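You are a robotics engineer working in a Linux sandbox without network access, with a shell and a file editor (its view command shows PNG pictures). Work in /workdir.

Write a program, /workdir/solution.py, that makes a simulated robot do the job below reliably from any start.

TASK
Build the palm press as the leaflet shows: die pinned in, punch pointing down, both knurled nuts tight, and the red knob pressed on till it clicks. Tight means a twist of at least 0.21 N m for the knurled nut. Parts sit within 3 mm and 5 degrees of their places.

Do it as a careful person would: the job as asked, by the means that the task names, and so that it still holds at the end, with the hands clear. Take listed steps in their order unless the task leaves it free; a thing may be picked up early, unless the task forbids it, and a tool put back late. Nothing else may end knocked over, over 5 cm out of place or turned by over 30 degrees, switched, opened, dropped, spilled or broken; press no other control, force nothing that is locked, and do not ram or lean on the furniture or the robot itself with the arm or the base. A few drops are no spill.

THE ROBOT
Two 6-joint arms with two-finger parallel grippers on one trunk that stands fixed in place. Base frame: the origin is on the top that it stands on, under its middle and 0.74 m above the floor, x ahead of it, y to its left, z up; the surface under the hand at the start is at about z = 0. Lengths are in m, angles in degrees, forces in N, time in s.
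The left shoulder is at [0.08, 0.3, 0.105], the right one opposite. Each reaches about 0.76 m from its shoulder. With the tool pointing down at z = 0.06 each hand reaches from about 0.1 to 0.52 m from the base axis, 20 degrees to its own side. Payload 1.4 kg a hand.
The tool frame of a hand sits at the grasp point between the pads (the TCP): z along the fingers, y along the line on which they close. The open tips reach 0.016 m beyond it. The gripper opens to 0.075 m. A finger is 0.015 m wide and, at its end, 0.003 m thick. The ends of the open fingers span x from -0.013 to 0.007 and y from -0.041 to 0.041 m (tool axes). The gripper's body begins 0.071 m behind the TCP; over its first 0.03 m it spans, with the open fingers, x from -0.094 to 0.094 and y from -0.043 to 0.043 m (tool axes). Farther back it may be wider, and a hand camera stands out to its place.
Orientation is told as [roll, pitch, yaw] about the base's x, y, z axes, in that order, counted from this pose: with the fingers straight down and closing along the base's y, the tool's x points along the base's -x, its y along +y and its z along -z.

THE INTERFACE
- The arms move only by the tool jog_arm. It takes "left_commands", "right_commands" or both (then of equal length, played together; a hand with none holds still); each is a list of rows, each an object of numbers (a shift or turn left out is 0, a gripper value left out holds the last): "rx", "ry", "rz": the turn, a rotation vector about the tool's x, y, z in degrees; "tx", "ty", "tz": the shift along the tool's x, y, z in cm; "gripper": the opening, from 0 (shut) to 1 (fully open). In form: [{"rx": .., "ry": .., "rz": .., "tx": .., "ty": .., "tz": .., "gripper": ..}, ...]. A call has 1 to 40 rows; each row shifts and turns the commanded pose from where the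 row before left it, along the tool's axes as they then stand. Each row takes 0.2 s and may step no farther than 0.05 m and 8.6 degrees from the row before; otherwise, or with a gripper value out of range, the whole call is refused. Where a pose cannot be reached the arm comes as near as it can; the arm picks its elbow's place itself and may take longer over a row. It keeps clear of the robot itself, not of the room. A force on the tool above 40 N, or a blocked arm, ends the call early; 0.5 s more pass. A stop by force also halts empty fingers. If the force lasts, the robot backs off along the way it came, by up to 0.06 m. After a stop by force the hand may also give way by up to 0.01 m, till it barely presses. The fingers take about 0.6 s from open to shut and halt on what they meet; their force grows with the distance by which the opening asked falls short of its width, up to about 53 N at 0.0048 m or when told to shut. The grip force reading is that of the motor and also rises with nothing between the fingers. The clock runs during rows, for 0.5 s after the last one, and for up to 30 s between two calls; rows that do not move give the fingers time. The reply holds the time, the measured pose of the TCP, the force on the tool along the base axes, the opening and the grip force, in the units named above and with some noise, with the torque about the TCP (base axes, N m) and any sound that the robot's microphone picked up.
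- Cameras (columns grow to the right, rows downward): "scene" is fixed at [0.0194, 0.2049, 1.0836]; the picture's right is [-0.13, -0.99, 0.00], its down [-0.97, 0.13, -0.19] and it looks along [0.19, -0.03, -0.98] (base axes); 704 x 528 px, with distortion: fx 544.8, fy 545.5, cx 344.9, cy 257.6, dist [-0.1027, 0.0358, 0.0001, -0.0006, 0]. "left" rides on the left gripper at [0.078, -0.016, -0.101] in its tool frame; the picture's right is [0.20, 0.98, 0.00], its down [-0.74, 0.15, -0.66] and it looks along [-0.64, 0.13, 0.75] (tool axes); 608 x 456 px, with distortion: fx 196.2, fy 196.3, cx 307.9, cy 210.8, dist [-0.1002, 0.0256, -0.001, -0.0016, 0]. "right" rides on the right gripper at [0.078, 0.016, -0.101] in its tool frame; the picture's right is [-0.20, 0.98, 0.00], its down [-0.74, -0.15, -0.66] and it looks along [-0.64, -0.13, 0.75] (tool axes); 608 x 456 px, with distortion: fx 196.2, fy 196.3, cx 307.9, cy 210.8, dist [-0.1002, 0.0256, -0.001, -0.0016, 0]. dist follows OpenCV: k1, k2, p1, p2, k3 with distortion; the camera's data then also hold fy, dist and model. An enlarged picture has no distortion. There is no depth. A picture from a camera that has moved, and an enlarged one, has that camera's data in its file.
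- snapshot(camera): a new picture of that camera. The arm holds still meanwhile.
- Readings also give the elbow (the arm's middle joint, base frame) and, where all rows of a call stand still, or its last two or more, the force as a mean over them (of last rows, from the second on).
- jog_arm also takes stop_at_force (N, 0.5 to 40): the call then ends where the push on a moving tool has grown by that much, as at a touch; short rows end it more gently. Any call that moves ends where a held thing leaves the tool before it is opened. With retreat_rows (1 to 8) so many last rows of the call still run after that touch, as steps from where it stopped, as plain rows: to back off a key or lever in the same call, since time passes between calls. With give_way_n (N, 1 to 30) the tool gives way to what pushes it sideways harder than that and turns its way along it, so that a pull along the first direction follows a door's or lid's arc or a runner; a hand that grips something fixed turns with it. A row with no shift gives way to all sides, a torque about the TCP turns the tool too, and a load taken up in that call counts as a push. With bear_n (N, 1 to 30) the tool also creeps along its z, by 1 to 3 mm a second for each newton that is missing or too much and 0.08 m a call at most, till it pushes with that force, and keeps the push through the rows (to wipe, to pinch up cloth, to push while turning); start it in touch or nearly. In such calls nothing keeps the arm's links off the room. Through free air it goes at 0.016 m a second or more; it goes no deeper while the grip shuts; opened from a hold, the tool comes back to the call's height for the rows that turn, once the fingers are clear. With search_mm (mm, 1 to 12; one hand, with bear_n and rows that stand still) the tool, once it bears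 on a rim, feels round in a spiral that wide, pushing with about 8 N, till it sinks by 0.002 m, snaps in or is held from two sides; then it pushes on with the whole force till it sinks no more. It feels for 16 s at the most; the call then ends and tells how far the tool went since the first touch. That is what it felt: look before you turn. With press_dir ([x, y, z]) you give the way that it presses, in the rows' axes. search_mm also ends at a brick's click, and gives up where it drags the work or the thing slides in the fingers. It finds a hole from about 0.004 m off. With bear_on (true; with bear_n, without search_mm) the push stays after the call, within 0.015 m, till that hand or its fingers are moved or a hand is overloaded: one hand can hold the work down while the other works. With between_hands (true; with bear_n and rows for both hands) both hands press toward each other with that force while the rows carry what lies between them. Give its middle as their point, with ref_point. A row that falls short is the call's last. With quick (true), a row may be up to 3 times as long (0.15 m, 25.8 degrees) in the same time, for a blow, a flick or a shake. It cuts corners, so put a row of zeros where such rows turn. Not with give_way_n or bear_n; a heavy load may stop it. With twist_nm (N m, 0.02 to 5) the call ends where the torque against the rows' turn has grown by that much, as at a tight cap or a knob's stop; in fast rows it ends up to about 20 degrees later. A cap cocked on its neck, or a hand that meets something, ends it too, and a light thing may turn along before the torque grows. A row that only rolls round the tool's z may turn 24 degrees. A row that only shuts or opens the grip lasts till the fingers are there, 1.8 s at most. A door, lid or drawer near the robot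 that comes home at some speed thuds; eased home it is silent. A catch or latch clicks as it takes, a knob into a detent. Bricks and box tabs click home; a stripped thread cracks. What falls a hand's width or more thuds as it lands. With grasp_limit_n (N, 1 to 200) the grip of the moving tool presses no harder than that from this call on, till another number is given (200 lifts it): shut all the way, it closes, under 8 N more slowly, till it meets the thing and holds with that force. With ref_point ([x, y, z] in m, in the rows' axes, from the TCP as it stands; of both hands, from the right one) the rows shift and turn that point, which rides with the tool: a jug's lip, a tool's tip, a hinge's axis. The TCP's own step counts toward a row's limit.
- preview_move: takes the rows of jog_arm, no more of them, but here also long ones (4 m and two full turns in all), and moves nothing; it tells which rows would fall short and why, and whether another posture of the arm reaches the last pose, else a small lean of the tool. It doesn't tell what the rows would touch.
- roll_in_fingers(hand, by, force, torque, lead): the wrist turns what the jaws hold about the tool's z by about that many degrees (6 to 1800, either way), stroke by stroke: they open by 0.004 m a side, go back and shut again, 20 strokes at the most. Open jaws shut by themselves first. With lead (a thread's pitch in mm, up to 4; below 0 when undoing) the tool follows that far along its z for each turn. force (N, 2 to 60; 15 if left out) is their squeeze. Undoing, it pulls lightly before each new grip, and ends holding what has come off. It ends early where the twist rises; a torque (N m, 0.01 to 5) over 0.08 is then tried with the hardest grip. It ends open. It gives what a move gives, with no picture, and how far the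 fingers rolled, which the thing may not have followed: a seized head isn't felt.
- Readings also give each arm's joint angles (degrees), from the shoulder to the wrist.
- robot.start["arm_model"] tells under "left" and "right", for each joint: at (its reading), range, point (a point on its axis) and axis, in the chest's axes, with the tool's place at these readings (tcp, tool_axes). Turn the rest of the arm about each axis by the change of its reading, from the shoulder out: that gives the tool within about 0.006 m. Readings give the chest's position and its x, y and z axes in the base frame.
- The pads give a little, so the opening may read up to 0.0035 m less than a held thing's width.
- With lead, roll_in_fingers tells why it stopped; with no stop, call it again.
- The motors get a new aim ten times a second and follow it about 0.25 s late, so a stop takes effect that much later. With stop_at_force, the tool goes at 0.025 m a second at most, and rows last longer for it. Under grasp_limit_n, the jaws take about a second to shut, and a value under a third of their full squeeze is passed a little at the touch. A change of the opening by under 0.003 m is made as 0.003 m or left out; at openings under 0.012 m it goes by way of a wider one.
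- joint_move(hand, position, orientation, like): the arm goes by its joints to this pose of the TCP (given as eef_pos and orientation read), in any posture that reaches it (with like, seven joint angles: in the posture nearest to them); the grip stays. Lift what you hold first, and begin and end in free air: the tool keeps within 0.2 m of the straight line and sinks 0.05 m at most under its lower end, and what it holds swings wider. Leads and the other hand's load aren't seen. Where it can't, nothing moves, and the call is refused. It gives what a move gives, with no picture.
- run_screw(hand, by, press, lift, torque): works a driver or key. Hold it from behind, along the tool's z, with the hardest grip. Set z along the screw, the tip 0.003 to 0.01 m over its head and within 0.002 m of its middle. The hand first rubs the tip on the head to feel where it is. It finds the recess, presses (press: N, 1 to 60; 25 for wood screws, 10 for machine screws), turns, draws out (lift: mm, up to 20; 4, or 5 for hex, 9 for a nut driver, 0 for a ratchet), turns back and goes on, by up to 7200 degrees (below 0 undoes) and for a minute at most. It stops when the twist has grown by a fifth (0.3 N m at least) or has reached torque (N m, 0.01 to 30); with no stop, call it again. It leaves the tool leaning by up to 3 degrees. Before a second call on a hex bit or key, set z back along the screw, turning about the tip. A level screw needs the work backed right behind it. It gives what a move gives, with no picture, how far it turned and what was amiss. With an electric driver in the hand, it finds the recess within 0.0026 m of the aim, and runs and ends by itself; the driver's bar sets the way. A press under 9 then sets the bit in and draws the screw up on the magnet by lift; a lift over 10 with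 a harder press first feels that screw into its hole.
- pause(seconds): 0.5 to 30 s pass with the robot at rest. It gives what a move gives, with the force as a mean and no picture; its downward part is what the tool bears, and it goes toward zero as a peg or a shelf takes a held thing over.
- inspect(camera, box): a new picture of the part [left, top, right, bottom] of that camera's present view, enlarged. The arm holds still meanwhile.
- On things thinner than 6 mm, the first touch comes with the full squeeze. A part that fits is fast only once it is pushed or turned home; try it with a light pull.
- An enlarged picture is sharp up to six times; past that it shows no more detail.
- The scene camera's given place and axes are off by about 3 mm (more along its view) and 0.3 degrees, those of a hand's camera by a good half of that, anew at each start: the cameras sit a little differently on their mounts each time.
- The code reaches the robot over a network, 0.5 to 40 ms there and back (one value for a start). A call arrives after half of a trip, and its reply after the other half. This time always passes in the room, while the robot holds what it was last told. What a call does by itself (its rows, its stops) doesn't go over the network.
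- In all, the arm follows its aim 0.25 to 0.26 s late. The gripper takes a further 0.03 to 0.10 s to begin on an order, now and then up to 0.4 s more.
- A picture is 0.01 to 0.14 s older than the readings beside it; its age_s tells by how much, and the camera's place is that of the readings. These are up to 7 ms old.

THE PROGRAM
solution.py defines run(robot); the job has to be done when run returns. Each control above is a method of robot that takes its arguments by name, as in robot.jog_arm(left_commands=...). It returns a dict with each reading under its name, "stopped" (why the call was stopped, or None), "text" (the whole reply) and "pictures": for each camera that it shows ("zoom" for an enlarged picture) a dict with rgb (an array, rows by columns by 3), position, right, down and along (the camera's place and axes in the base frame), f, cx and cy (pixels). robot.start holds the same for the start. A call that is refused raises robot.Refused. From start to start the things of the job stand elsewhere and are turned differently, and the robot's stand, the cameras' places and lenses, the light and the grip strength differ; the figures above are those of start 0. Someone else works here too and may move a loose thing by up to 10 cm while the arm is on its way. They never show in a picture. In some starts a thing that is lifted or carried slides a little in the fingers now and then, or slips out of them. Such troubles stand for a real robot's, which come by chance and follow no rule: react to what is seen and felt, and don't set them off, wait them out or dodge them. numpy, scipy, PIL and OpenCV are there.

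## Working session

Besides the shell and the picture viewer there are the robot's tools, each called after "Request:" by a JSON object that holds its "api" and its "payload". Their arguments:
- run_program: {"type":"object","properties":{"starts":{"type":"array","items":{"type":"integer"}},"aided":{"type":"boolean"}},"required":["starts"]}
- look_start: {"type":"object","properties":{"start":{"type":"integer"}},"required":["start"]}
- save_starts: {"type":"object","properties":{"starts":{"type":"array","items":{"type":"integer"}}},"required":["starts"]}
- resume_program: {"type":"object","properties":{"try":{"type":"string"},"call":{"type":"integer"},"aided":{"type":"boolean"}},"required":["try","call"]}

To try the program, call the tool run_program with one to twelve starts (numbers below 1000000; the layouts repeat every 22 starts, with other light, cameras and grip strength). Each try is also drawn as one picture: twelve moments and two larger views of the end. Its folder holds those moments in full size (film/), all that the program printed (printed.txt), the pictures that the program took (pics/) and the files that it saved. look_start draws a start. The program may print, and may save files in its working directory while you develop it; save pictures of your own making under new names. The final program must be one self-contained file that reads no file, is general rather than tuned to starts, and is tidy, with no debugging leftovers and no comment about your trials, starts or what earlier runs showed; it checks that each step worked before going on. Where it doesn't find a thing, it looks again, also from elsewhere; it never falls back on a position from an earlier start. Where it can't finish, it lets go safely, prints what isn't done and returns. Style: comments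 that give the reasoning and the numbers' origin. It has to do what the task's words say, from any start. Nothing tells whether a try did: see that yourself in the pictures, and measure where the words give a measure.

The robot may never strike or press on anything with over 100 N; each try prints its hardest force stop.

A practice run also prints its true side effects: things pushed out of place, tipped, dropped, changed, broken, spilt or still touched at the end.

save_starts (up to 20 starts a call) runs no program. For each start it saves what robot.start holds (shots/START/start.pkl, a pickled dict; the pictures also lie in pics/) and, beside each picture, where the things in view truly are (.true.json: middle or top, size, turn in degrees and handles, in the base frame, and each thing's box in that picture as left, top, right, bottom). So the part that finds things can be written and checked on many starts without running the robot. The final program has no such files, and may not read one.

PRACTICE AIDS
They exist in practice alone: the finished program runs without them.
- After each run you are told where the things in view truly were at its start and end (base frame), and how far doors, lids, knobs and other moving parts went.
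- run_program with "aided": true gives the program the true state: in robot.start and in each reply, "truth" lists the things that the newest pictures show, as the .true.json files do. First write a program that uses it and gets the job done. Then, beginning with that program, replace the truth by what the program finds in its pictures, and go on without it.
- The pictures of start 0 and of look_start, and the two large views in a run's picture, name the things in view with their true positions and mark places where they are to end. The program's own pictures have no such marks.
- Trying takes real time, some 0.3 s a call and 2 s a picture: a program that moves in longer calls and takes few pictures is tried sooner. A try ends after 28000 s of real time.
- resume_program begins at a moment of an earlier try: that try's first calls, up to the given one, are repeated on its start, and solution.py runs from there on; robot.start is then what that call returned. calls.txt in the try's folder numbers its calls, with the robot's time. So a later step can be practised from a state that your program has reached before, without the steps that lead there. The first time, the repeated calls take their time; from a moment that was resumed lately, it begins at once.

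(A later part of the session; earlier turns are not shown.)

View /workdir/view/a.png

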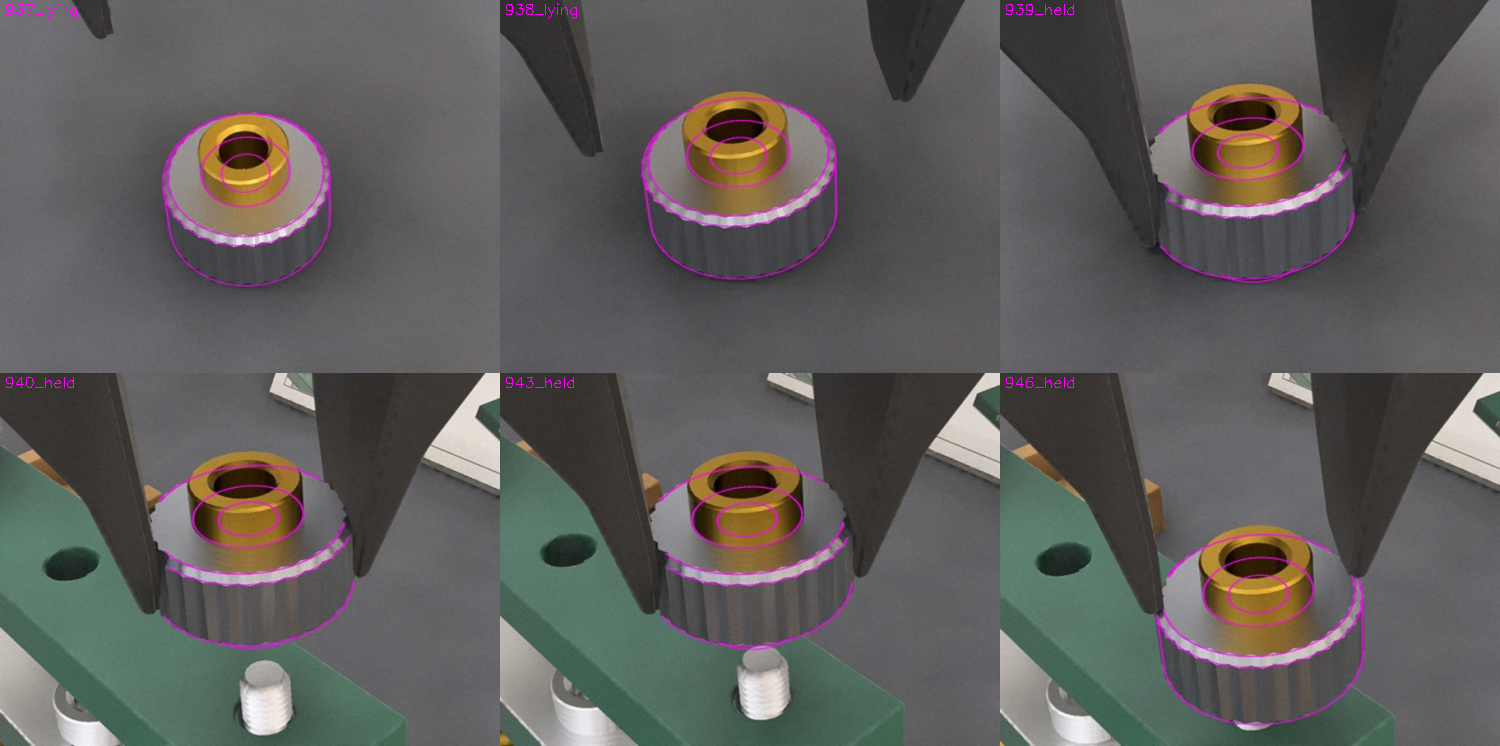

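```bash
cd /workdir/dev; wc -l src/*.py; cat src/40_arm.py src/45_hand.py
```

```text
   115 src/10_geometry.py
   161 src/20_shapes.py
   133 src/25_things.py
   140 src/30_pictures.py
   122 src/35_colours.py
   148 src/40_arm.py
   259 src/45_hand.py
   163 src/50_table.py
   262 src/55_finding.py
    96 src/60_survey.py
   581 src/70_handling.py
   114 src/80_fastening.py
   192 src/90_job.py
  2486 total

# ---------------------------------------------------------------- the arms
# Link lengths and joint ranges are those of robot.start["arm_model"], taken to the posture with
# the upper arm upright and the fingers down. Its third joint is fixed and is left out here.

ARM_BASE = {"left": np.array([0.06, 0.3, 0.105]), "right": np.array([0.06, -0.3, 0.105])}
MIRROR = {"left": 1.0, "right": -1.0}
SHOULDER_OUT, UPPER_ARM, FOREARM, WRIST_DROP = 0.02, 0.264, np.array([0.245, 0.0, 0.06]), 0.074
WRIST_TO_TCP = np.array([0.044, 0.0, 0.1663])
JOINT_LOW = np.array([-148, -88, 2, -88, 2, -118]) * DEG
JOINT_HIGH = np.array([173, 118, 175, 88, 178, 118]) * DEG
STIFFNESS = np.array([80, 80, 80, 5, 5, 5])     # N m per radian, measured by pressing on the table
FULL_GAP = 0.075


def rotations(axis, angles):
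    """One rotation matrix about x, y or z (axis 0, 1, 2) for each angle."""
    b, c = (axis + 1) % 3, (axis + 2) % 3
    R = np.zeros((len(angles), 3, 3))
    R[:, axis, axis] = 1
    R[:, b, b] = R[:, c, c] = np.cos(angles)
    R[:, c, b] = np.sin(angles)
    R[:, b, c] = -R[:, c, b]
    return R


def forward(side, q):
    """Tool poses, and the shoulder, elbow and two wrist points, for rows of joint angles."""
    q, s = np.atleast_2d(q), MIRROR[side]
    swing = rotations(2, -s * q[:, 0])
    pitch = np.cumsum(q[:, 1:4] - [0, np.pi / 2, np.pi / 2], axis=1)
    upper, fore, wrist = (swing @ rotations(1, pitch[:, k]) for k in range(3))
    links = [swing[:, :, 0] * SHOULDER_OUT, upper[:, :, 2] * UPPER_ARM, fore @ FOREARM,
             -wrist[:, :, 2] * WRIST_DROP]
    joints = ARM_BASE[side] + np.cumsum(np.stack(links, axis=1), axis=1)
    T = np.tile(np.eye(4), (len(q), 1, 1))
    T[:, :3, :3] = (wrist @ rotations(0, s * (q[:, 4] - np.pi / 2))
                    @ rotations(2, s * q[:, 5]) @ FINGERS_DOWN)
    T[:, :3, 3] = joints[:, 3] + T[:, :3, :3] @ WRIST_TO_TCP
    return T, joints


def inverse(side, T):
    """Joint angles (elbow up) for tool poses; NaN where the arm is too short."""
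    T, s = np.reshape(T, (-1, 4, 4)), MIRROR[side]
    wrist = T[:, :3, 3] - T[:, :3, :3] @ WRIST_TO_TCP - ARM_BASE[side]
    swing = np.arctan2(wrist[:, 1], wrist[:, 0])
    M = rotations(2, -swing) @ T[:, :3, :3] @ FINGERS_DOWN
    pitch = np.arctan2(M[:, 0, 2], M[:, 2, 2])
    sway, roll = -np.arcsin(np.clip(M[:, 1, 2], -1, 1)), np.arctan2(M[:, 1, 0], M[:, 1, 1])
    out = np.hypot(wrist[:, 0], wrist[:, 1]) - SHOULDER_OUT + WRIST_DROP * np.sin(pitch)
    up = wrist[:, 2] + WRIST_DROP * np.cos(pitch)
    span = np.hypot(out, up)
    cosine = (UPPER_ARM ** 2 + span ** 2 - FOREARM @ FOREARM) / (2 * UPPER_ARM * span)
    upper = np.arctan2(out, up) - np.arccos(np.where(np.abs(cosine) <= 1, cosine, np.nan))
    fore = (np.arctan2(FOREARM[2], FOREARM[0])
            - np.arctan2(up - UPPER_ARM * np.cos(upper), out - UPPER_ARM * np.sin(upper)))
    return np.c_[-s * swing, upper, fore - upper + np.pi / 2, pitch - fore + np.pi / 2,
                 s * sway + np.pi / 2, s * roll]


def joint_room(q):
    """How far the joint nearest to its end is from it; below zero out of reach."""
    return np.nan_to_num(np.minimum(q - JOINT_LOW, JOINT_HIGH - q).min(-1), nan=-1.0)


def read_pose(reply, side):
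    rot = Rotation.from_euler("xyz", reply[side + "_orientation"], degrees=True).as_matrix()
    return pose(rot @ FINGERS_DOWN, reply[side + "_eef_pos"])


class ArmError:
    """Where the hand truly is for given readings, learnt anew from pictures of the press.

    Terms: a zero error for each joint, sag of the four joints that carry weight, a shift and a
    lean of the arm's foot, and the seat of the camera on the hand.
    """

    # What to expect before any picture: the wrist carries most of the "2 to 6 degrees", and the
    # camera's seat is off by "a good half" of 3 mm and 0.3 degrees.
    SPREAD = np.r_[np.array([2.0, 1.0, 1.0, 3.0, 3.0, 3.0]) * DEG,
                   np.array([0.75, 1.2, 4.5, 4.5]) * DEG,
                   np.array([30.0, 30.0, 6.0]) * MM, np.array([0.5, 1.0]) * DEG,
                   np.full(3, 1.5 * MM), np.full(3, 0.2 * DEG)]

    def __init__(self, side, mount):
        self.side, self.mount = side, mount
        self.forget()

    def forget(self):
        self.terms, self.sightings = np.zeros(len(self.SPREAD)), []

    def recentre(self):
        """Shift the world so that the arm's foot stands where it is said to; returns that shift."""
        move = shift(*-self.terms[10:12])
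        self.sightings = [(q, move @ camera, weight) for q, camera, weight in self.sightings]
        self.terms[10:12] = 0
        return move

    def tool(self, q, terms=None):
        x = self.terms if terms is None else terms
        q = np.atleast_2d(q)
        T, joints = forward(self.side, q)
        # Sag follows the lever of the hand's weight, which acts about 0.07 m beyond the wrist.
        lever = (joints[:, 3] + 0.07 * T[:, :3, 2])[:, None] - joints
        swing = -MIRROR[self.side] * q[:, :1]
        ahead = lever[..., 0] * np.cos(swing) + lever[..., 1] * np.sin(swing)
        aside = lever[:, 3:, 1] * np.cos(swing) - lever[:, 3:, 0] * np.sin(swing)
        bent = q + x[:6]
        bent[:, 1:5] += x[6:10] * np.c_[ahead[:, :3], -MIRROR[self.side] * aside]
        foot = ARM_BASE[self.side]
        stand = pose(turn((x[13], x[14], 0)), foot + x[10:13]) @ pose(at=-foot)
        return stand @ forward(self.side, bent)[0]

    def seat(self, terms=None):
        """The camera's pose in the tool's frame."""
        return nudged(self.mount, (self.terms if terms is None else terms)[15:])

    def joints(self, T):
        """The readings at which the tool truly has the poses T; NaN where it cannot have them."""
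        T = np.reshape(T, (-1, 4, 4))
        aim, q = T, inverse(self.side, T)
        for _ in range(4):
            reached = self.tool(np.nan_to_num(q))
            aim = np.where(np.isnan(q).any(1)[:, None, None], aim, aim @ np.linalg.inv(reached) @ T)
            q = inverse(self.side, aim)
        q[np.abs(reached - T).max((1, 2)) > 2 * MM] = np.nan
        return q

    def learn(self, q, camera, covariance):
        """Add one sighting (the camera's true pose at readings q) and fit all terms again."""
        slack = np.diag(np.r_[np.full(3, 0.3 * MM), np.full(3, 0.08 * DEG)] ** 2)
        weight = np.linalg.cholesky(np.linalg.inv(covariance + slack)).T
        self.sightings.append((q, camera, weight))
        Q, C, W = (np.array(column) for column in zip(*self.sightings[-40:]))

        def misfit(scaled):
            x = scaled * self.SPREAD
            P = self.tool(Q, x) @ self.seat(x)
            off = np.c_[P[:, :3, 3] - C[:, :3, 3],
                        turn_of(P[:, :3, :3] @ C[:, :3, :3].transpose(0, 2, 1))]
            off = np.einsum("nij,nj->ni", W, off)
            # A sighting that is many deviations out is a misfit and counts less.
            damp = (1 + (off ** 2).sum(1, keepdims=True) / 30) ** -0.25
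            return np.r_[(off * damp).ravel(), scaled]

        self.terms = least_squares(misfit, self.terms / self.SPREAD, max_nfev=8).x * self.SPREAD



# ---------------------------------------------------------------- the hand's shape (tool frame)
# From the robot's description, with the wedge of the fingers measured in pictures of the hand.

TIP_DEPTH = 16 * MM


def finger(sign):
    """One finger, in two convex pieces, with its pad in the plane y = 0."""
    def piece(*profile):
        return Wedge([(x, sign * y, z) for x, z in profile
                      for y in (0, np.interp(z, (-48, 0, 16), (26, 8, 3)))])
    return [piece((7, 16), (-7, 16), (-46, -30), (-62, -48), (-62, -64), (7, -64), (7, -48)),
            piece((-46, -30), (-96, -52), (-96, -64), (-46, -64), (-46, -48))]


FINGERS = {sign: finger(sign) for sign in (1, -1)}
FINGER_SKIN = {sign: surface_points(pieces) for sign, pieces in FINGERS.items()}
HAND_BODY = [Box((-96, 8), (-43, 43), (-88, -64)), Box((-96, -70), (-15, 15), (-110, -88)),
             Cylinder(58, (-140, -88), at=(-44, 0))]


def camera_mount(side):
    y = -16 * MIRROR[side]
    return [Box((63, 96), (y - 14, y + 14), (-122, -88)),
            Wedge([(x, middle + dy, z + dz) for x, middle, z in ((-15, 0, -120), (78, y, -110))
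                   for dy in (-5, 5) for dz in (-5, 5)])]


BODY_SKIN = {side: surface_points(HAND_BODY + camera_mount(side), 7 * MM) for side in MIRROR}
LINK_RADIUS = 0.045


def hand_skin(side, gap):
    return np.vstack([FINGER_SKIN[sign] + [0, sign * gap / 2, 0] for sign in FINGERS]
                     + [BODY_SKIN[side]])


def link_points(joints):
    """Centres of the balls that stand for the upper arm, the forearm and the wrist."""
    share = np.linspace(0, 1, 7)[:, None]
    return np.concatenate([joints[:, k, None] + share * (joints[:, k + 1] - joints[:, k])[:, None]
                           for k in range(3)], axis=1)


# ---------------------------------------------------------------- cameras and arms

class Camera:
    def __init__(self, robot, name):
        self.robot, self.name = robot, name
        self.lens = Picture(robot.start["pictures"][name])
        self.grey = table_colour(self.lens)

    def place(self, picture):
        """Give the picture the best known pose of the camera."""
        picture.grey, picture.hiders = self.grey, []
        return picture

    def view(self):
        """The camera's whole field as it is now, without taking a picture."""
        return self.place(self.lens)

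    def snapshot(self):
        return self.place(Picture(self.robot.snapshot(camera=self.name)["pictures"][self.name]))

    def enlarge(self, low, high):
        """The part of the field between two pixels, but enlarged no more than the sharp six times."""
        size = self.lens.size
        half = np.minimum(np.maximum((high - low) / 2, size / 12), size / 2)
        middle = np.clip((low + high) / 2, half, size - half)
        box = [int(v) for v in np.r_[middle - half, middle + half]]
        return self.place(Picture(self.robot.inspect(camera=self.name, box=box)["pictures"]["zoom"]))

    def look(self, points, border=8):
        """An enlarged picture of these points and `border` pixels round them."""
        pixels = np.clip(self.view().project(points), 0, self.lens.size)
        return self.enlarge(pixels.min(0) - border, pixels.max(0) + border)


class Arm(Camera):
    """One arm with its hand and camera. Poses here are true poses, not readings."""

    def __init__(self, robot, side):
        super().__init__(robot, side)
        self.side, self.sounds, self.shunned = side, [], []
        self.held, self.grip, self.width = None, None, 0.0    # a part, its pose in the tool's frame
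        self.take_readings(robot.start)
        self.command = read_pose(robot.start, side)
        self.error = ArmError(side, inv(self.command) @ self.lens.read)
        self.fix = np.eye(4)    # what the last picture showed beyond self.error, good near here
        # Friction: a joint moves only once its command leads it by bias +- slack. These are
        # first guesses; both are learnt from each free move.
        self.bias, self.slack = np.zeros(6), np.array([0.3, 0.55, 0.45, 0.6, 0.45, 0.4]) * DEG

    def take_readings(self, reply):
        self.reply = reply
        self.sounds += re.findall(r"\w+", " ".join(re.findall(r"heard:(.*)", reply.get("text", ""))))
        self.q = inverse(self.side, read_pose(reply, self.side))[0]
        self.opening = reply[self.side + "_finger_gap"]

    @property
    def pose(self):
        return self.fix @ self.error.tool(self.q)[0]

    @property
    def load(self):
        """Points of the held part, in the tool's frame."""
        return None if self.held is None else apply(self.grip, self.held.kind.skin)

    @property
    def holding(self):
        """The pads give, so the opening reads up to 3.5 mm less than the part's width."""
        return -5 * MM < self.opening - self.width < 2 * MM

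    def lifting(self, q, force):
        """How far the commands have to lead the joints q to lift the held part with this force."""
        heights = (forward(self.side, q + 1e-4 * np.eye(7, 6))[0] @ self.grip)[:, 2, 3]
        return force * (heights[:6] - heights[6]) / 1e-4 / STIFFNESS

    def bearing(self, q):
        """The lead that the held part's weight takes."""
        return self.lifting(q, self.held.kind.weight) if self.held else np.zeros(6)

    @property
    def lead(self):
        return inverse(self.side, self.command)[0] - self.q - self.bearing(self.q)

    @property
    def push(self):
        """How far below the hand it is commanded, less its sag; the arm gives about 0.85 N a mm."""
        unloaded = forward(self.side, self.q + self.bias + self.bearing(self.q))[0][0]
        return unloaded[2, 3] - self.command[2, 3]

    def height_over(self, T):
        """How far the held part is above the pose T."""
        return (self.pose @ self.grip)[2, 3] - T[2, 3]

    def joints(self, T):
        return self.error.joints(inv(self.fix) @ T)

    def view(self, tool=None):
        """The camera's whole field, with the tool as it stands or at this pose."""
        return self.place(self.lens, tool)

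    def place(self, picture, tool=None):
        tool = self.pose if tool is None else tool
        picture.T, picture.grey = tool @ self.error.seat(), self.grey
        picture.hiders = [(HAND_BODY, tool)] + [
            (pieces, tool @ shift(y=sign * (self.opening / 2 - MM))) for sign, pieces in FINGERS.items()]
        return picture

    def send(self, aims, gaps=None, **options):
        """Command these joint angles, one row each. Returns why the robot stopped, if it did."""
        rows, now = [], self.command
        aims = np.clip(aims, JOINT_LOW + 0.5 * DEG, JOINT_HIGH - 0.5 * DEG)
        for k, T in enumerate(forward(self.side, aims)[0]):
            step = inv(now) @ T
            pieces = int(max(norm(step[:3, 3]) / 0.048, norm(turn_of(step[:3, :3])) / (8.4 * DEG))) + 1
            for piece in range(pieces):
                goal = nudged(now, between(now, T) / (pieces - piece))
                step, now = inv(now) @ goal, goal
                numbers = np.r_[step[:3, 3] * 100, turn_of(step[:3, :3]) / DEG]
                row = dict(zip(("tx", "ty", "tz", "rx", "ry", "rz"), map(float, numbers)))
                if gaps is not None:
                    row["gripper"] = float(np.clip(gaps[k] / FULL_GAP, 0, 1))
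                rows.append((row, goal))
        for first in range(0, len(rows), 40):
            batch = rows[first:first + 40]
            self.take_readings(self.robot.jog_arm(
                **{self.side + "_commands": [row for row, _ in batch]}, **options))
            self.command = batch[-1][1]
            if why := self.reply["stopped"]:
                self.command = read_pose(self.reply, self.side)
                return why
            if "out of reach" in self.reply["text"]:
                self.go_slack()
                return "out of reach"
        return None

    def with_lead(self, path, free=True):
        """Commands that take the joints along `path` in spite of their friction."""
        q, lead, aims = self.q, self.lead, []
        for goal in path:
            way = np.where(np.abs(goal - q) > 0.04 * DEG, goal - q, 0)
            sense, beyond = np.sign(way), (lead - self.bias) * np.sign(way)
            # A joint that already pushes the right way keeps its lead, so that errors add up
            # till it moves. One that turns back takes up most of its slack, but not all.
            pushing = (beyond > 0.6 * self.slack) & ((np.abs(way) < 1.5 * DEG) | (not free))
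            taken_up = np.where(np.abs(way) < 0.5 * DEG, 0.6, 0.85) * self.slack
            lead = np.where((sense == 0) | pushing, lead, self.bias + sense * taken_up)
            q = q + way
            aims.append(q + lead + self.bearing(q))
        return np.array(aims)

    def follow(self, path, gaps=None, free=True):
        """Move through rows of joint angles; `free` says that the hand touches nothing."""
        path = np.atleast_2d(path)
        if joint_room(path).min() < 0:
            raise Trouble(f"the {self.side} arm cannot reach there")
        before = np.vstack([self.q, path])[max(0, len(path) - 3)]
        # The arm needs two still rows more than a call gives it to come fully to rest.
        rows = [*range(len(path)), -1, -1]
        why = self.send(self.with_lead(path, free)[rows], None if gaps is None else gaps[rows])
        if why:
            raise Trouble(f"the {self.side} arm stopped: {why}")
        if free:
            moved = np.abs(self.q - before) > 0.25 * DEG
            sense = np.sign(self.q - before)
            surprise = np.where(moved, self.lead - self.bias - sense * self.slack, 0)
            surprise = np.clip(surprise, -DEG, DEG)
            self.bias += 0.4 * surprise
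            self.slack = np.clip(self.slack + 0.1 * sense * surprise, 0.1 * DEG, 1.5 * DEG)

    def line(self, T, step=12 * MM, gap=None, free=True):
        """Move the tool straight to T."""
        start = self.pose
        way = between(start, T)
        n = int(max(norm(way[:3]) / step, norm(way[3:]) / (5 * DEG))) + 1
        path = self.joints([nudged(start, way * (k + 1) / n) for k in range(n)])
        self.follow(path, None if gap is None else np.full(n, gap), free)

    def settle(self, T, within, points=((0, 0, 0),)):
        """Nudge the joints till these points of the tool lie within so much of their places.

        Friction leaves each nudge about 0.6 mm off at random, but the arm stays where it stops.
        An arm that is still 4 mm off after two nudges is up against something.
        """
        for nudge in range(8):
            off = np.linalg.norm((apply(self.pose, points) - apply(T, points)) * [1, 1, 0.6], axis=1).max()
            if off < within:
                return
            if off > 4 * MM and nudge >= 2 and np.abs(self.lead - self.bias).max() > 2 * DEG:
                raise Trouble(f"the {self.side} hand is held {off / MM:.0f} mm off its aim")
            self.follow(self.joints(T))

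    def set_gap(self, gap, speed=10 * MM):
        """Move the fingers by at most `speed` a row, with the arm still."""
        n = int(abs(gap - self.opening) / speed) + 1
        gaps = np.r_[np.linspace(self.opening, gap, n + 1)[1:], gap]
        self.send(np.tile(inverse(self.side, self.command), (n + 1, 1)), gaps)

    def go_slack(self):
        """Command the pose that the hand has: it stops pushing, and the command is known again."""
        self.command = read_pose(self.reply, self.side)
        # Right at the robot's own body this is refused; it is asked again once the hand is clear.
        with contextlib.suppress(self.robot.Refused):
            self.take_readings(self.robot.joint_move(
                hand=self.side, position=self.reply[self.side + "_eef_pos"],
                orientation=self.reply[self.side + "_orientation"],
                like=self.reply[self.side + "_joint angles"]))

    def feel_for_hole(self):
        """With the held part on a rim: the robot's spiral search, pressing straight down."""
        self.go_slack()
        self.take_readings(self.robot.jog_arm(
            **{self.side + "_commands": [{}] * 3}, bear_n=8, search_mm=4,
            press_dir=[float(v) for v in -self.pose[2, :3]]))
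        self.go_slack()
```

```bash
cd /workdir/dev; cat src/50_table.py src/90_job.py
```

```text
# ---------------------------------------------------------------- keeping clear of things

ROOMY = 30 * MM     # clearances are told up to this much
# The camera mast leans back from its foot at the origin; each arm stands on a foot of its own.
MAST = [Thing(Kind("mast foot", [Cylinder(110, (0, 45)), Cylinder(75, (0, 130))]), np.eye(4)),
        Thing(Kind("mast", [Cylinder(60, (0, 700))]), pose(ry(-15 * DEG), (0, 0, 0.08)))]
ARM_FOOT = Kind("arm foot", [Cylinder(90, (0, 140))])
# The robot lets no hand come nearer to either foot than this (mapped with preview_move).
KEPT_OUT = [Thing(Kind("kept out", [Capsule(44, 71, 38), Capsule(67, 0, 115)]), shift(*foot[:2]))
            for foot in ARM_BASE.values()]
# The table stands in a corner; its walls and its left edge are counted from the press base.
WALLS = [Kind("far wall", [Box((440, 540), (-740, 900), (0, 900))]),
         Kind("right wall", [Box((-700, 540), (-740, -640), (0, 900))])]
LEFT_EDGE = 0.63
LIFTED = np.array([-12, 75, 82, 90]) * DEG      # joints 2 to 5: hand drawn in, 0.3 m high
PARKED = np.r_[-25 * DEG, LIFTED, 0]            # and swung to the arm's own side
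ARM_LINK = Kind("arm link", [Cylinder(2 * LINK_RADIUS / MM, (-30, 290))])
WHOLE_HAND = Kind("hand", [Box((-96, 96), (-45, 45), (-125, 16)), Cylinder(80, (-260, -125), at=(-44, 0))])


def nearest(points, things, cap=ROOMY):
    """For each row of points (rows by points by 3), the least distance to any of the things."""
    least = np.full(len(points), cap)
    low, high = points.min(1) - cap, points.max(1) + cap
    for thing in things:
        corners = thing.corners
        rows = np.flatnonzero(((low < corners.max(0)) & (high > corners.min(0))).all(1))
        if len(rows):
            row, column = np.nonzero(((points[rows] > corners.min(0) - cap)
                                      & (points[rows] < corners.max(0) + cap)).all(2))
            if len(row):
                np.minimum.at(least, rows[row], thing.distance(points[rows[row], column]))
    return least


def carried(tools, points):
    """Points of the tool's frame, for each of the tool poses."""
    return points @ tools[:, :3, :3].transpose(0, 2, 1) + tools[:, None, :3, 3]


class Table:
    """What is known to stand on the table, and both arms."""

    def __init__(self, robot):
        self.arms = [Arm(robot, side) for side in MIRROR]
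        self.scene = Camera(robot, "scene")
        self.things, self.base = [], None
        self.astray = set()     # kinds of which one may lie any way up, or on the plate of the press
        self.disproved = []     # finds that did not hold from close by
        self.random = np.random.default_rng(0)

    def other(self, arm):
        return self.arms[arm is self.arms[0]]

    def best(self, kind):
        """The likeliest things of a kind, as many as the job has of it."""
        return sorted((thing for thing in self.things if thing.kind is kind),
                      key=lambda thing: -thing.score - 2 * thing.built)[:kind.count]

    def standing(self, *but):
        """The things that no hand holds."""
        return [thing for thing in self.things
                if thing not in but and all(thing is not arm.held for arm in self.arms)]

    def lose(self, thing, near):
        """Forget a part that has fallen or tipped near this point, which is returned."""
        self.things.remove(thing)
        self.astray.add(thing.kind)
        return near

    def floor(self, points):
        """The height of what lies under these points: the table, or the plate of the press."""
        if self.base is None:
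            return np.zeros(np.shape(points)[:-1])
        plate = BASE.solids[0]
        inside = (np.abs(apply(inv(self.base.T), points)[..., :2]) < plate.high[:2]).all(-1)
        return inside * plate.high[2]

    def bodies(self, arm, q=None):
        """An arm's foot, links and hand, as things to keep clear of or to look past."""
        q = arm.q if q is None else q
        joints = forward(arm.side, q)[1][0] + arm.error.terms[10:13]
        ways = np.diff(joints[:3], axis=0)
        return [Thing(ARM_FOOT, pose(at=(ARM_BASE[arm.side] + arm.error.terms[10:13]) * [1, 1, 0])),
                *(Thing(ARM_LINK, pose(tipping(way), start)) for way, start in zip(ways, joints)),
                Thing(WHOLE_HAND, arm.error.tool(q)[0])]

    def clearance(self, arm, q, gap, things, load=None, floor=True):
        """For rows of joint angles: how far the arm, and a load (tool-frame points), keep clear.

        The other arm counts as parked, since it is before this one travels.
        """
        q = np.atleast_2d(q)
        read, joints = forward(arm.side, q)
        skin = hand_skin(arm.side, gap)
        points = carried(arm.fix @ arm.error.tool(q), skin if load is None else np.vstack([skin, load]))
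        around = things + MAST + self.bodies(self.other(arm), PARKED)
        least = np.minimum(nearest(points, around + self.bodies(arm)[:1]), nearest(carried(read, skin), KEPT_OUT))
        if floor:
            least = np.minimum(least, points[..., 2].min(1))
        links = link_points(joints) + arm.error.terms[10:13]
        least = np.minimum(least, nearest(links, around, ROOMY + LINK_RADIUS) - LINK_RADIUS)
        # The hand against its own upper arm, which is slimmer than the joints at its ends.
        upper = links[:, :7, None] - points[:, None, ::8]
        return np.minimum(least, np.linalg.norm(upper, axis=3).min((1, 2)) - 0.8 * LINK_RADIUS)

    def route(self, arm, goal, gap):
        """Rows of joint angles from here to `goal` that keep 20 mm clear, less only at the ends."""
        things, load = self.standing() + self.bodies(self.other(arm)), arm.load
        ends = self.clearance(arm, [arm.q, goal], gap, things, load)
        # Detours go toward the lifted posture, and at random if that is not enough.
        lifted = [np.r_[q[0], LIFTED, q[5]] for q in (arm.q, goal)]
        for attempt in range(150):
            share = (0, 0.15, 0.3, 0.5, 0.75, 1)[attempt] if attempt < 6 else self.random.uniform(0, 1, (2, 6))
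            stops = np.array([arm.q, goal]) + share * (np.array(lifted) - [arm.q, goal])
            if attempt >= 6:
                stops += self.random.normal(0, 15 * DEG * attempt / 150, (2, 6))
            if attempt and joint_room(stops).min() < 3 * DEG:
                continue
            path = rows_through(arm.side, np.vstack([arm.q, stops, goal]))
            places = forward(arm.side, np.vstack([arm.q, path]))[0][:, :3, 3]
            gone = np.cumsum(np.linalg.norm(np.diff(places, axis=0), axis=1))
            need = np.minimum(ends[0] + 0.2 * gone, ends[1] + 0.2 * (gone[-1] - gone)) - 3 * MM
            if (self.clearance(arm, path, gap, things, load) > np.minimum(need, 20 * MM)).all():
                return path
        raise Trouble(f"no free way for the {arm.side} arm")

    def move(self, arm, q, gap=None):
        arm.fix = np.eye(4)
        path = self.route(arm, q, max(arm.opening, gap or 0))
        arm.follow(path, None if gap is None else np.full(len(path), gap))

    def park(self, arm):
        if np.abs(arm.q - PARKED).max() > 5 * DEG:
            self.move(arm, PARKED)

    def travel(self, arm, q, gap=None):
        """Take the arm to joint angles q through free air; an empty hand sets its gap on the way."""
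        self.park(self.other(arm))
        self.move(arm, q, gap)

    def withdraw(self, arm):
        """Go straight up till the hand and its load are 15 mm clear, or as far as the arm gets."""
        path = arm.joints([raised(arm.pose, height) for height in np.arange(8, 170, 8) * MM])
        path = path[np.cumprod(joint_room(path) > 0.5 * DEG) > 0]
        if len(path):
            room = self.clearance(arm, path, arm.opening, self.standing(), arm.load)
            enough = room >= min(15 * MM, room.max())
            arm.follow(path[:enough.argmax() + 1], free=False)


def rows_through(side, stops):
    """Joint angles along straight pieces between stops: 25 mm or 7 degrees a row, eased at the ends."""
    fine = np.vstack([np.linspace(a, b, 20) for a, b in zip(stops, stops[1:])])
    T = forward(side, fine)[0]
    moves = np.linalg.norm(np.diff(T[:, :3, 3], axis=0), axis=1) / (25 * MM)
    turns = np.linalg.norm(turn_of(T[1:, :3, :3] @ T[:-1, :3, :3].transpose(0, 2, 1)), axis=1) / (7 * DEG)
    gone = np.r_[0, np.cumsum(np.maximum(moves, turns) + 1e-9)]
    n = int(gone[-1]) + 3
    pace = np.cumsum(np.minimum(np.minimum(np.arange(n) + 1, n - np.arange(n)) / 2.5, 1))
    return np.column_stack([np.interp(pace / pace[-1] * gone[-1], gone, joint) for joint in fine.T])


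# ---------------------------------------------------------------- the job

def seats_of(table):
    """The leaflet's steps in their order, with heights from the sizes of the parts below each."""
    def on_posts(kind, z, entries, **options):
        return [Seat(table, kind, x, y, z, entries, **options) for x, y in POSTS]

    def holes(z):
        return [(0, POST_Y, z), (0, -POST_Y, z)]

    # A ring meets first the stud's tip and then the post's shoulder, 21 mm lower.
    return [Seat(table, DIE, POST_X, 0, PLATE_TOP, [5.5], [(-18, 0, 0), (18, 0, 0)], hover=85),
            Seat(table, PIN, PIN_X, 0, 12.6, [17, 11.4], hover=75, flat=0.7),
            *on_posts(COLLAR, 24, [124, 103], slides=True),
            *on_posts(SPRING, 44, [104, 83], slides=True),
            Seat(table, RAM, POST_X, 0, 68, [64, 43], holes(16), flat=0.7),
            *on_posts(SPACER, 98, [50, 29], slides=True),
            Seat(table, CROSSHEAD, POST_X, 0, 128, [20], holes(0)),
            *on_posts(NUT, 140, [8], flat=0.03),
            Seat(table, ROD, POST_X, 0, 98, [42, 8], flat=0.7),
            Seat(table, KNOB, POST_X, 0, 171, [12], hover=8)]


def loose_ones(table, kind, near):
    """The parts of a kind that are still to go in; looks for one, first near a point, if none is known."""
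    def known():
        return [thing for thing in table.best(kind) if not thing.built]

    if near is not None:
        look_over(table, [kind], near, 0.16)
    for _ in range(2):
        if not known():
            table.astray.add(kind)
            look_over(table, [kind])
    if not known():
        raise Trouble(f"no {kind.name} is to be seen")
    # One that lies in the press has to be out of the way first.
    return [thing for thing in known() if table.floor(thing.middle)] or known()


def take(table, plan, thing):
    """Pick the part; a posture in which that went wrong is avoided from then on."""
    posture = plan.arm.error.joints(thing.T @ plan.grip.T)[0]
    try:
        pick(table, plan.arm, thing, plan.grip)
    except Trouble as trouble:
        if not isinstance(trouble, NotThere):
            plan.arm.shunned.append(posture)
        raise


def fetch(table, seat, near):
    """Take a part for this seat; one that no grip brings there is first set down another way.

    Returns the arm and the planned pose in the press.
    """
    for _ in range(6):
        loose, seatings = loose_ones(table, seat.kind, near), {}
        plan, thing = max(((plan_direct(table, thing, thing.T, seat, seatings), thing) for thing in loose),
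                          key=lambda pair: pair[0].merit)
        relay = Plan()
        if plan.merit < 0.12:
            relay, other = max(((plan_relay(table, thing, seat, seatings), thing) for thing in loose),
                               key=lambda pair: pair[0].merit)
        for p, t in [(plan, thing)] + ([(relay, other)] if relay.merit else []): note("=====plan" if p is plan else "=====relay", kind=seat.kind, merit=p.merit * 1000, at=t.middle, lean=round(lean_of(t.T) / DEG), how=p.arm and (p.arm.side, p.grip.key[0], round(tilt_of(t.T @ p.grip.T) / DEG), round(heading_of(t.T @ p.grip.T) / DEG), round(tilt_of(p.goal @ p.grip.T) / DEG), round(heading_of(p.goal @ p.grip.T) / DEG), round(lean_of(p.goal) / DEG)), release=p.release)
        if plan.merit > 0.3 * relay.merit:
            take(table, plan, thing)
            return plan.arm, plan.goal
        if not relay.merit:
            break
        take(table, relay, other)
        near = set_down(table, relay.arm, relay.goal)
    raise NotThere(f"no grip brings the {seat.kind.name} to its place", thing)


def place(table, arm, seat, goal, release):
    """Build the held part in, let go of it and make sure by a picture that it sits."""
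    thing = arm.held
    hover(table, arm, seat, goal)
    if seat.kind is NUT:
        screw_on(table, arm, seat, goal)
    elif seat.kind is KNOB:
        press_on(table, arm, seat, goal)
    else:
        insert(table, arm, seat, goal, release)
    let_go(table, arm, goal)
    confirm(table, arm, seat, thing, goal)


def confirm(table, arm, seat, thing, goal):
    """Count the part as built in if a picture shows it in its place; else note where it is."""
    thing.T = goal
    seen = seen_at(table, arm, thing, goal, seat.entries[0] + 5 * MM)
    if seen is None:
        table.astray.add(thing.kind)
        raise NotThere(f"the {thing.kind.name} is not seen in its place", thing)
    off = norm(apply(seen, thing.kind.middle) - thing.middle)
    # A nut that has tightened and a knob that has clicked are home, and must not be pulled at.
    thing.built = off < 3 * MM or thing.kind in (NUT, KNOB)
    if thing.kind is ROD or not thing.built:
        thing.T = seen
    if not thing.built:
        raise Trouble(f"the {thing.kind.name} sits {off / MM:.0f} mm off its place")


def fell_home(table, seat, near):
    """Whether a part that slipped out right over its seat has dropped into it."""
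    if seat.kind in (NUT, KNOB) or norm(near[:2] - seat.T[:2, 3]) > 25 * MM:
        return False
    thing = Thing(seat.kind, seat.T)
    table.things.append(thing)
    confirm(table, min(table.arms, key=lambda arm: norm(arm.pose[:3, 3] - near)), seat, thing, seat.T)
    return True


def recover(table, trouble):
    """Bring the hands clear after a trouble. Returns where a part that is gone was last, and if it fell."""
    near, fell = None, False
    if isinstance(trouble, NotThere) and trouble.thing in table.things and trouble.thing is not table.base:
        near = trouble.thing.middle
        table.things.remove(trouble.thing)
        table.disproved.append(trouble.thing)
    for arm in table.arms:
        if arm.held and not arm.holding:
            near, fell = table.lose(arm.held, apply(arm.pose @ arm.grip, arm.held.kind.middle)), True
            arm.held = None
        if table.clearance(arm, arm.q, arm.opening, table.standing(), arm.load)[0] < 15 * MM or arm.pose[2, 3] < 0.1:
            arm.go_slack()
            if not arm.held:
                arm.set_gap(max(arm.opening, arm.width + LET_GO))
            table.withdraw(arm)
            arm.go_slack()
    return near, fell


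def build_in(table, seat):
    """One step of the leaflet, tried again after whatever went wrong."""
    near, misses, trouble = None, 0, None
    if seat.kind is KNOB:
        # The rod has play in its socket, so the knob goes to where its tip was seen.
        seat.T[:2, 3] = apply(table.best(ROD)[0].T, (0, 0, 85 * MM))[:2]
    for _ in range(12):
        try:
            if trouble:
                last, trouble = trouble, None
                (near, fell), misses = recover(table, last), misses + 1
                if fell and fell_home(table, seat, near):
                    return
            arm, planned = next((arm for arm in table.arms if arm.held), None), []
            if arm is None:
                arm, goal = fetch(table, seat, near)
                planned, misses = [goal], 0
            merit, goal, release = plan_seating(table, arm, seat, Grip(inv(arm.grip), arm.width), arm.held, planned)
            note("seating", merit=merit * 1000, release=release)
            if merit and misses < 2:
                return place(table, arm, seat, goal, release)
            near = put_aside(table, arm)
        except Trouble as error:
            print(f"Trouble with the {seat.kind.name}: {error}.")
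            note("TROUBLE", why=str(error))
            trouble = error
    if trouble:
        recover(table, trouble)
    raise Trouble(f"the {seat.kind.name} could not be built in")


def clear_hands(table):
    """Set down what is held and draw both arms in, as far as that can be done."""
    for arm in table.arms:
        try:
            if arm.held:
                put_aside(table, arm)
            table.park(arm)
        except (Trouble, arm.robot.Refused) as trouble:
            print(f"The {arm.side} arm stays where it is: {trouble}.")


def run(robot):
    table, left = Table(robot), ["every part"]
    try:
        set_up(table)
        seats = seats_of(table)
        for number, seat in enumerate(seats):
            left = [later.kind.name for later in seats[number:]]
            save_state(table, number)
            build_in(table, seat)
        print("The press is built.")
    except (Trouble, robot.Refused) as trouble:
        print(f"Stopped: {trouble}. Not built in: {', '.join(left)}.")
    clear_hands(table)
```

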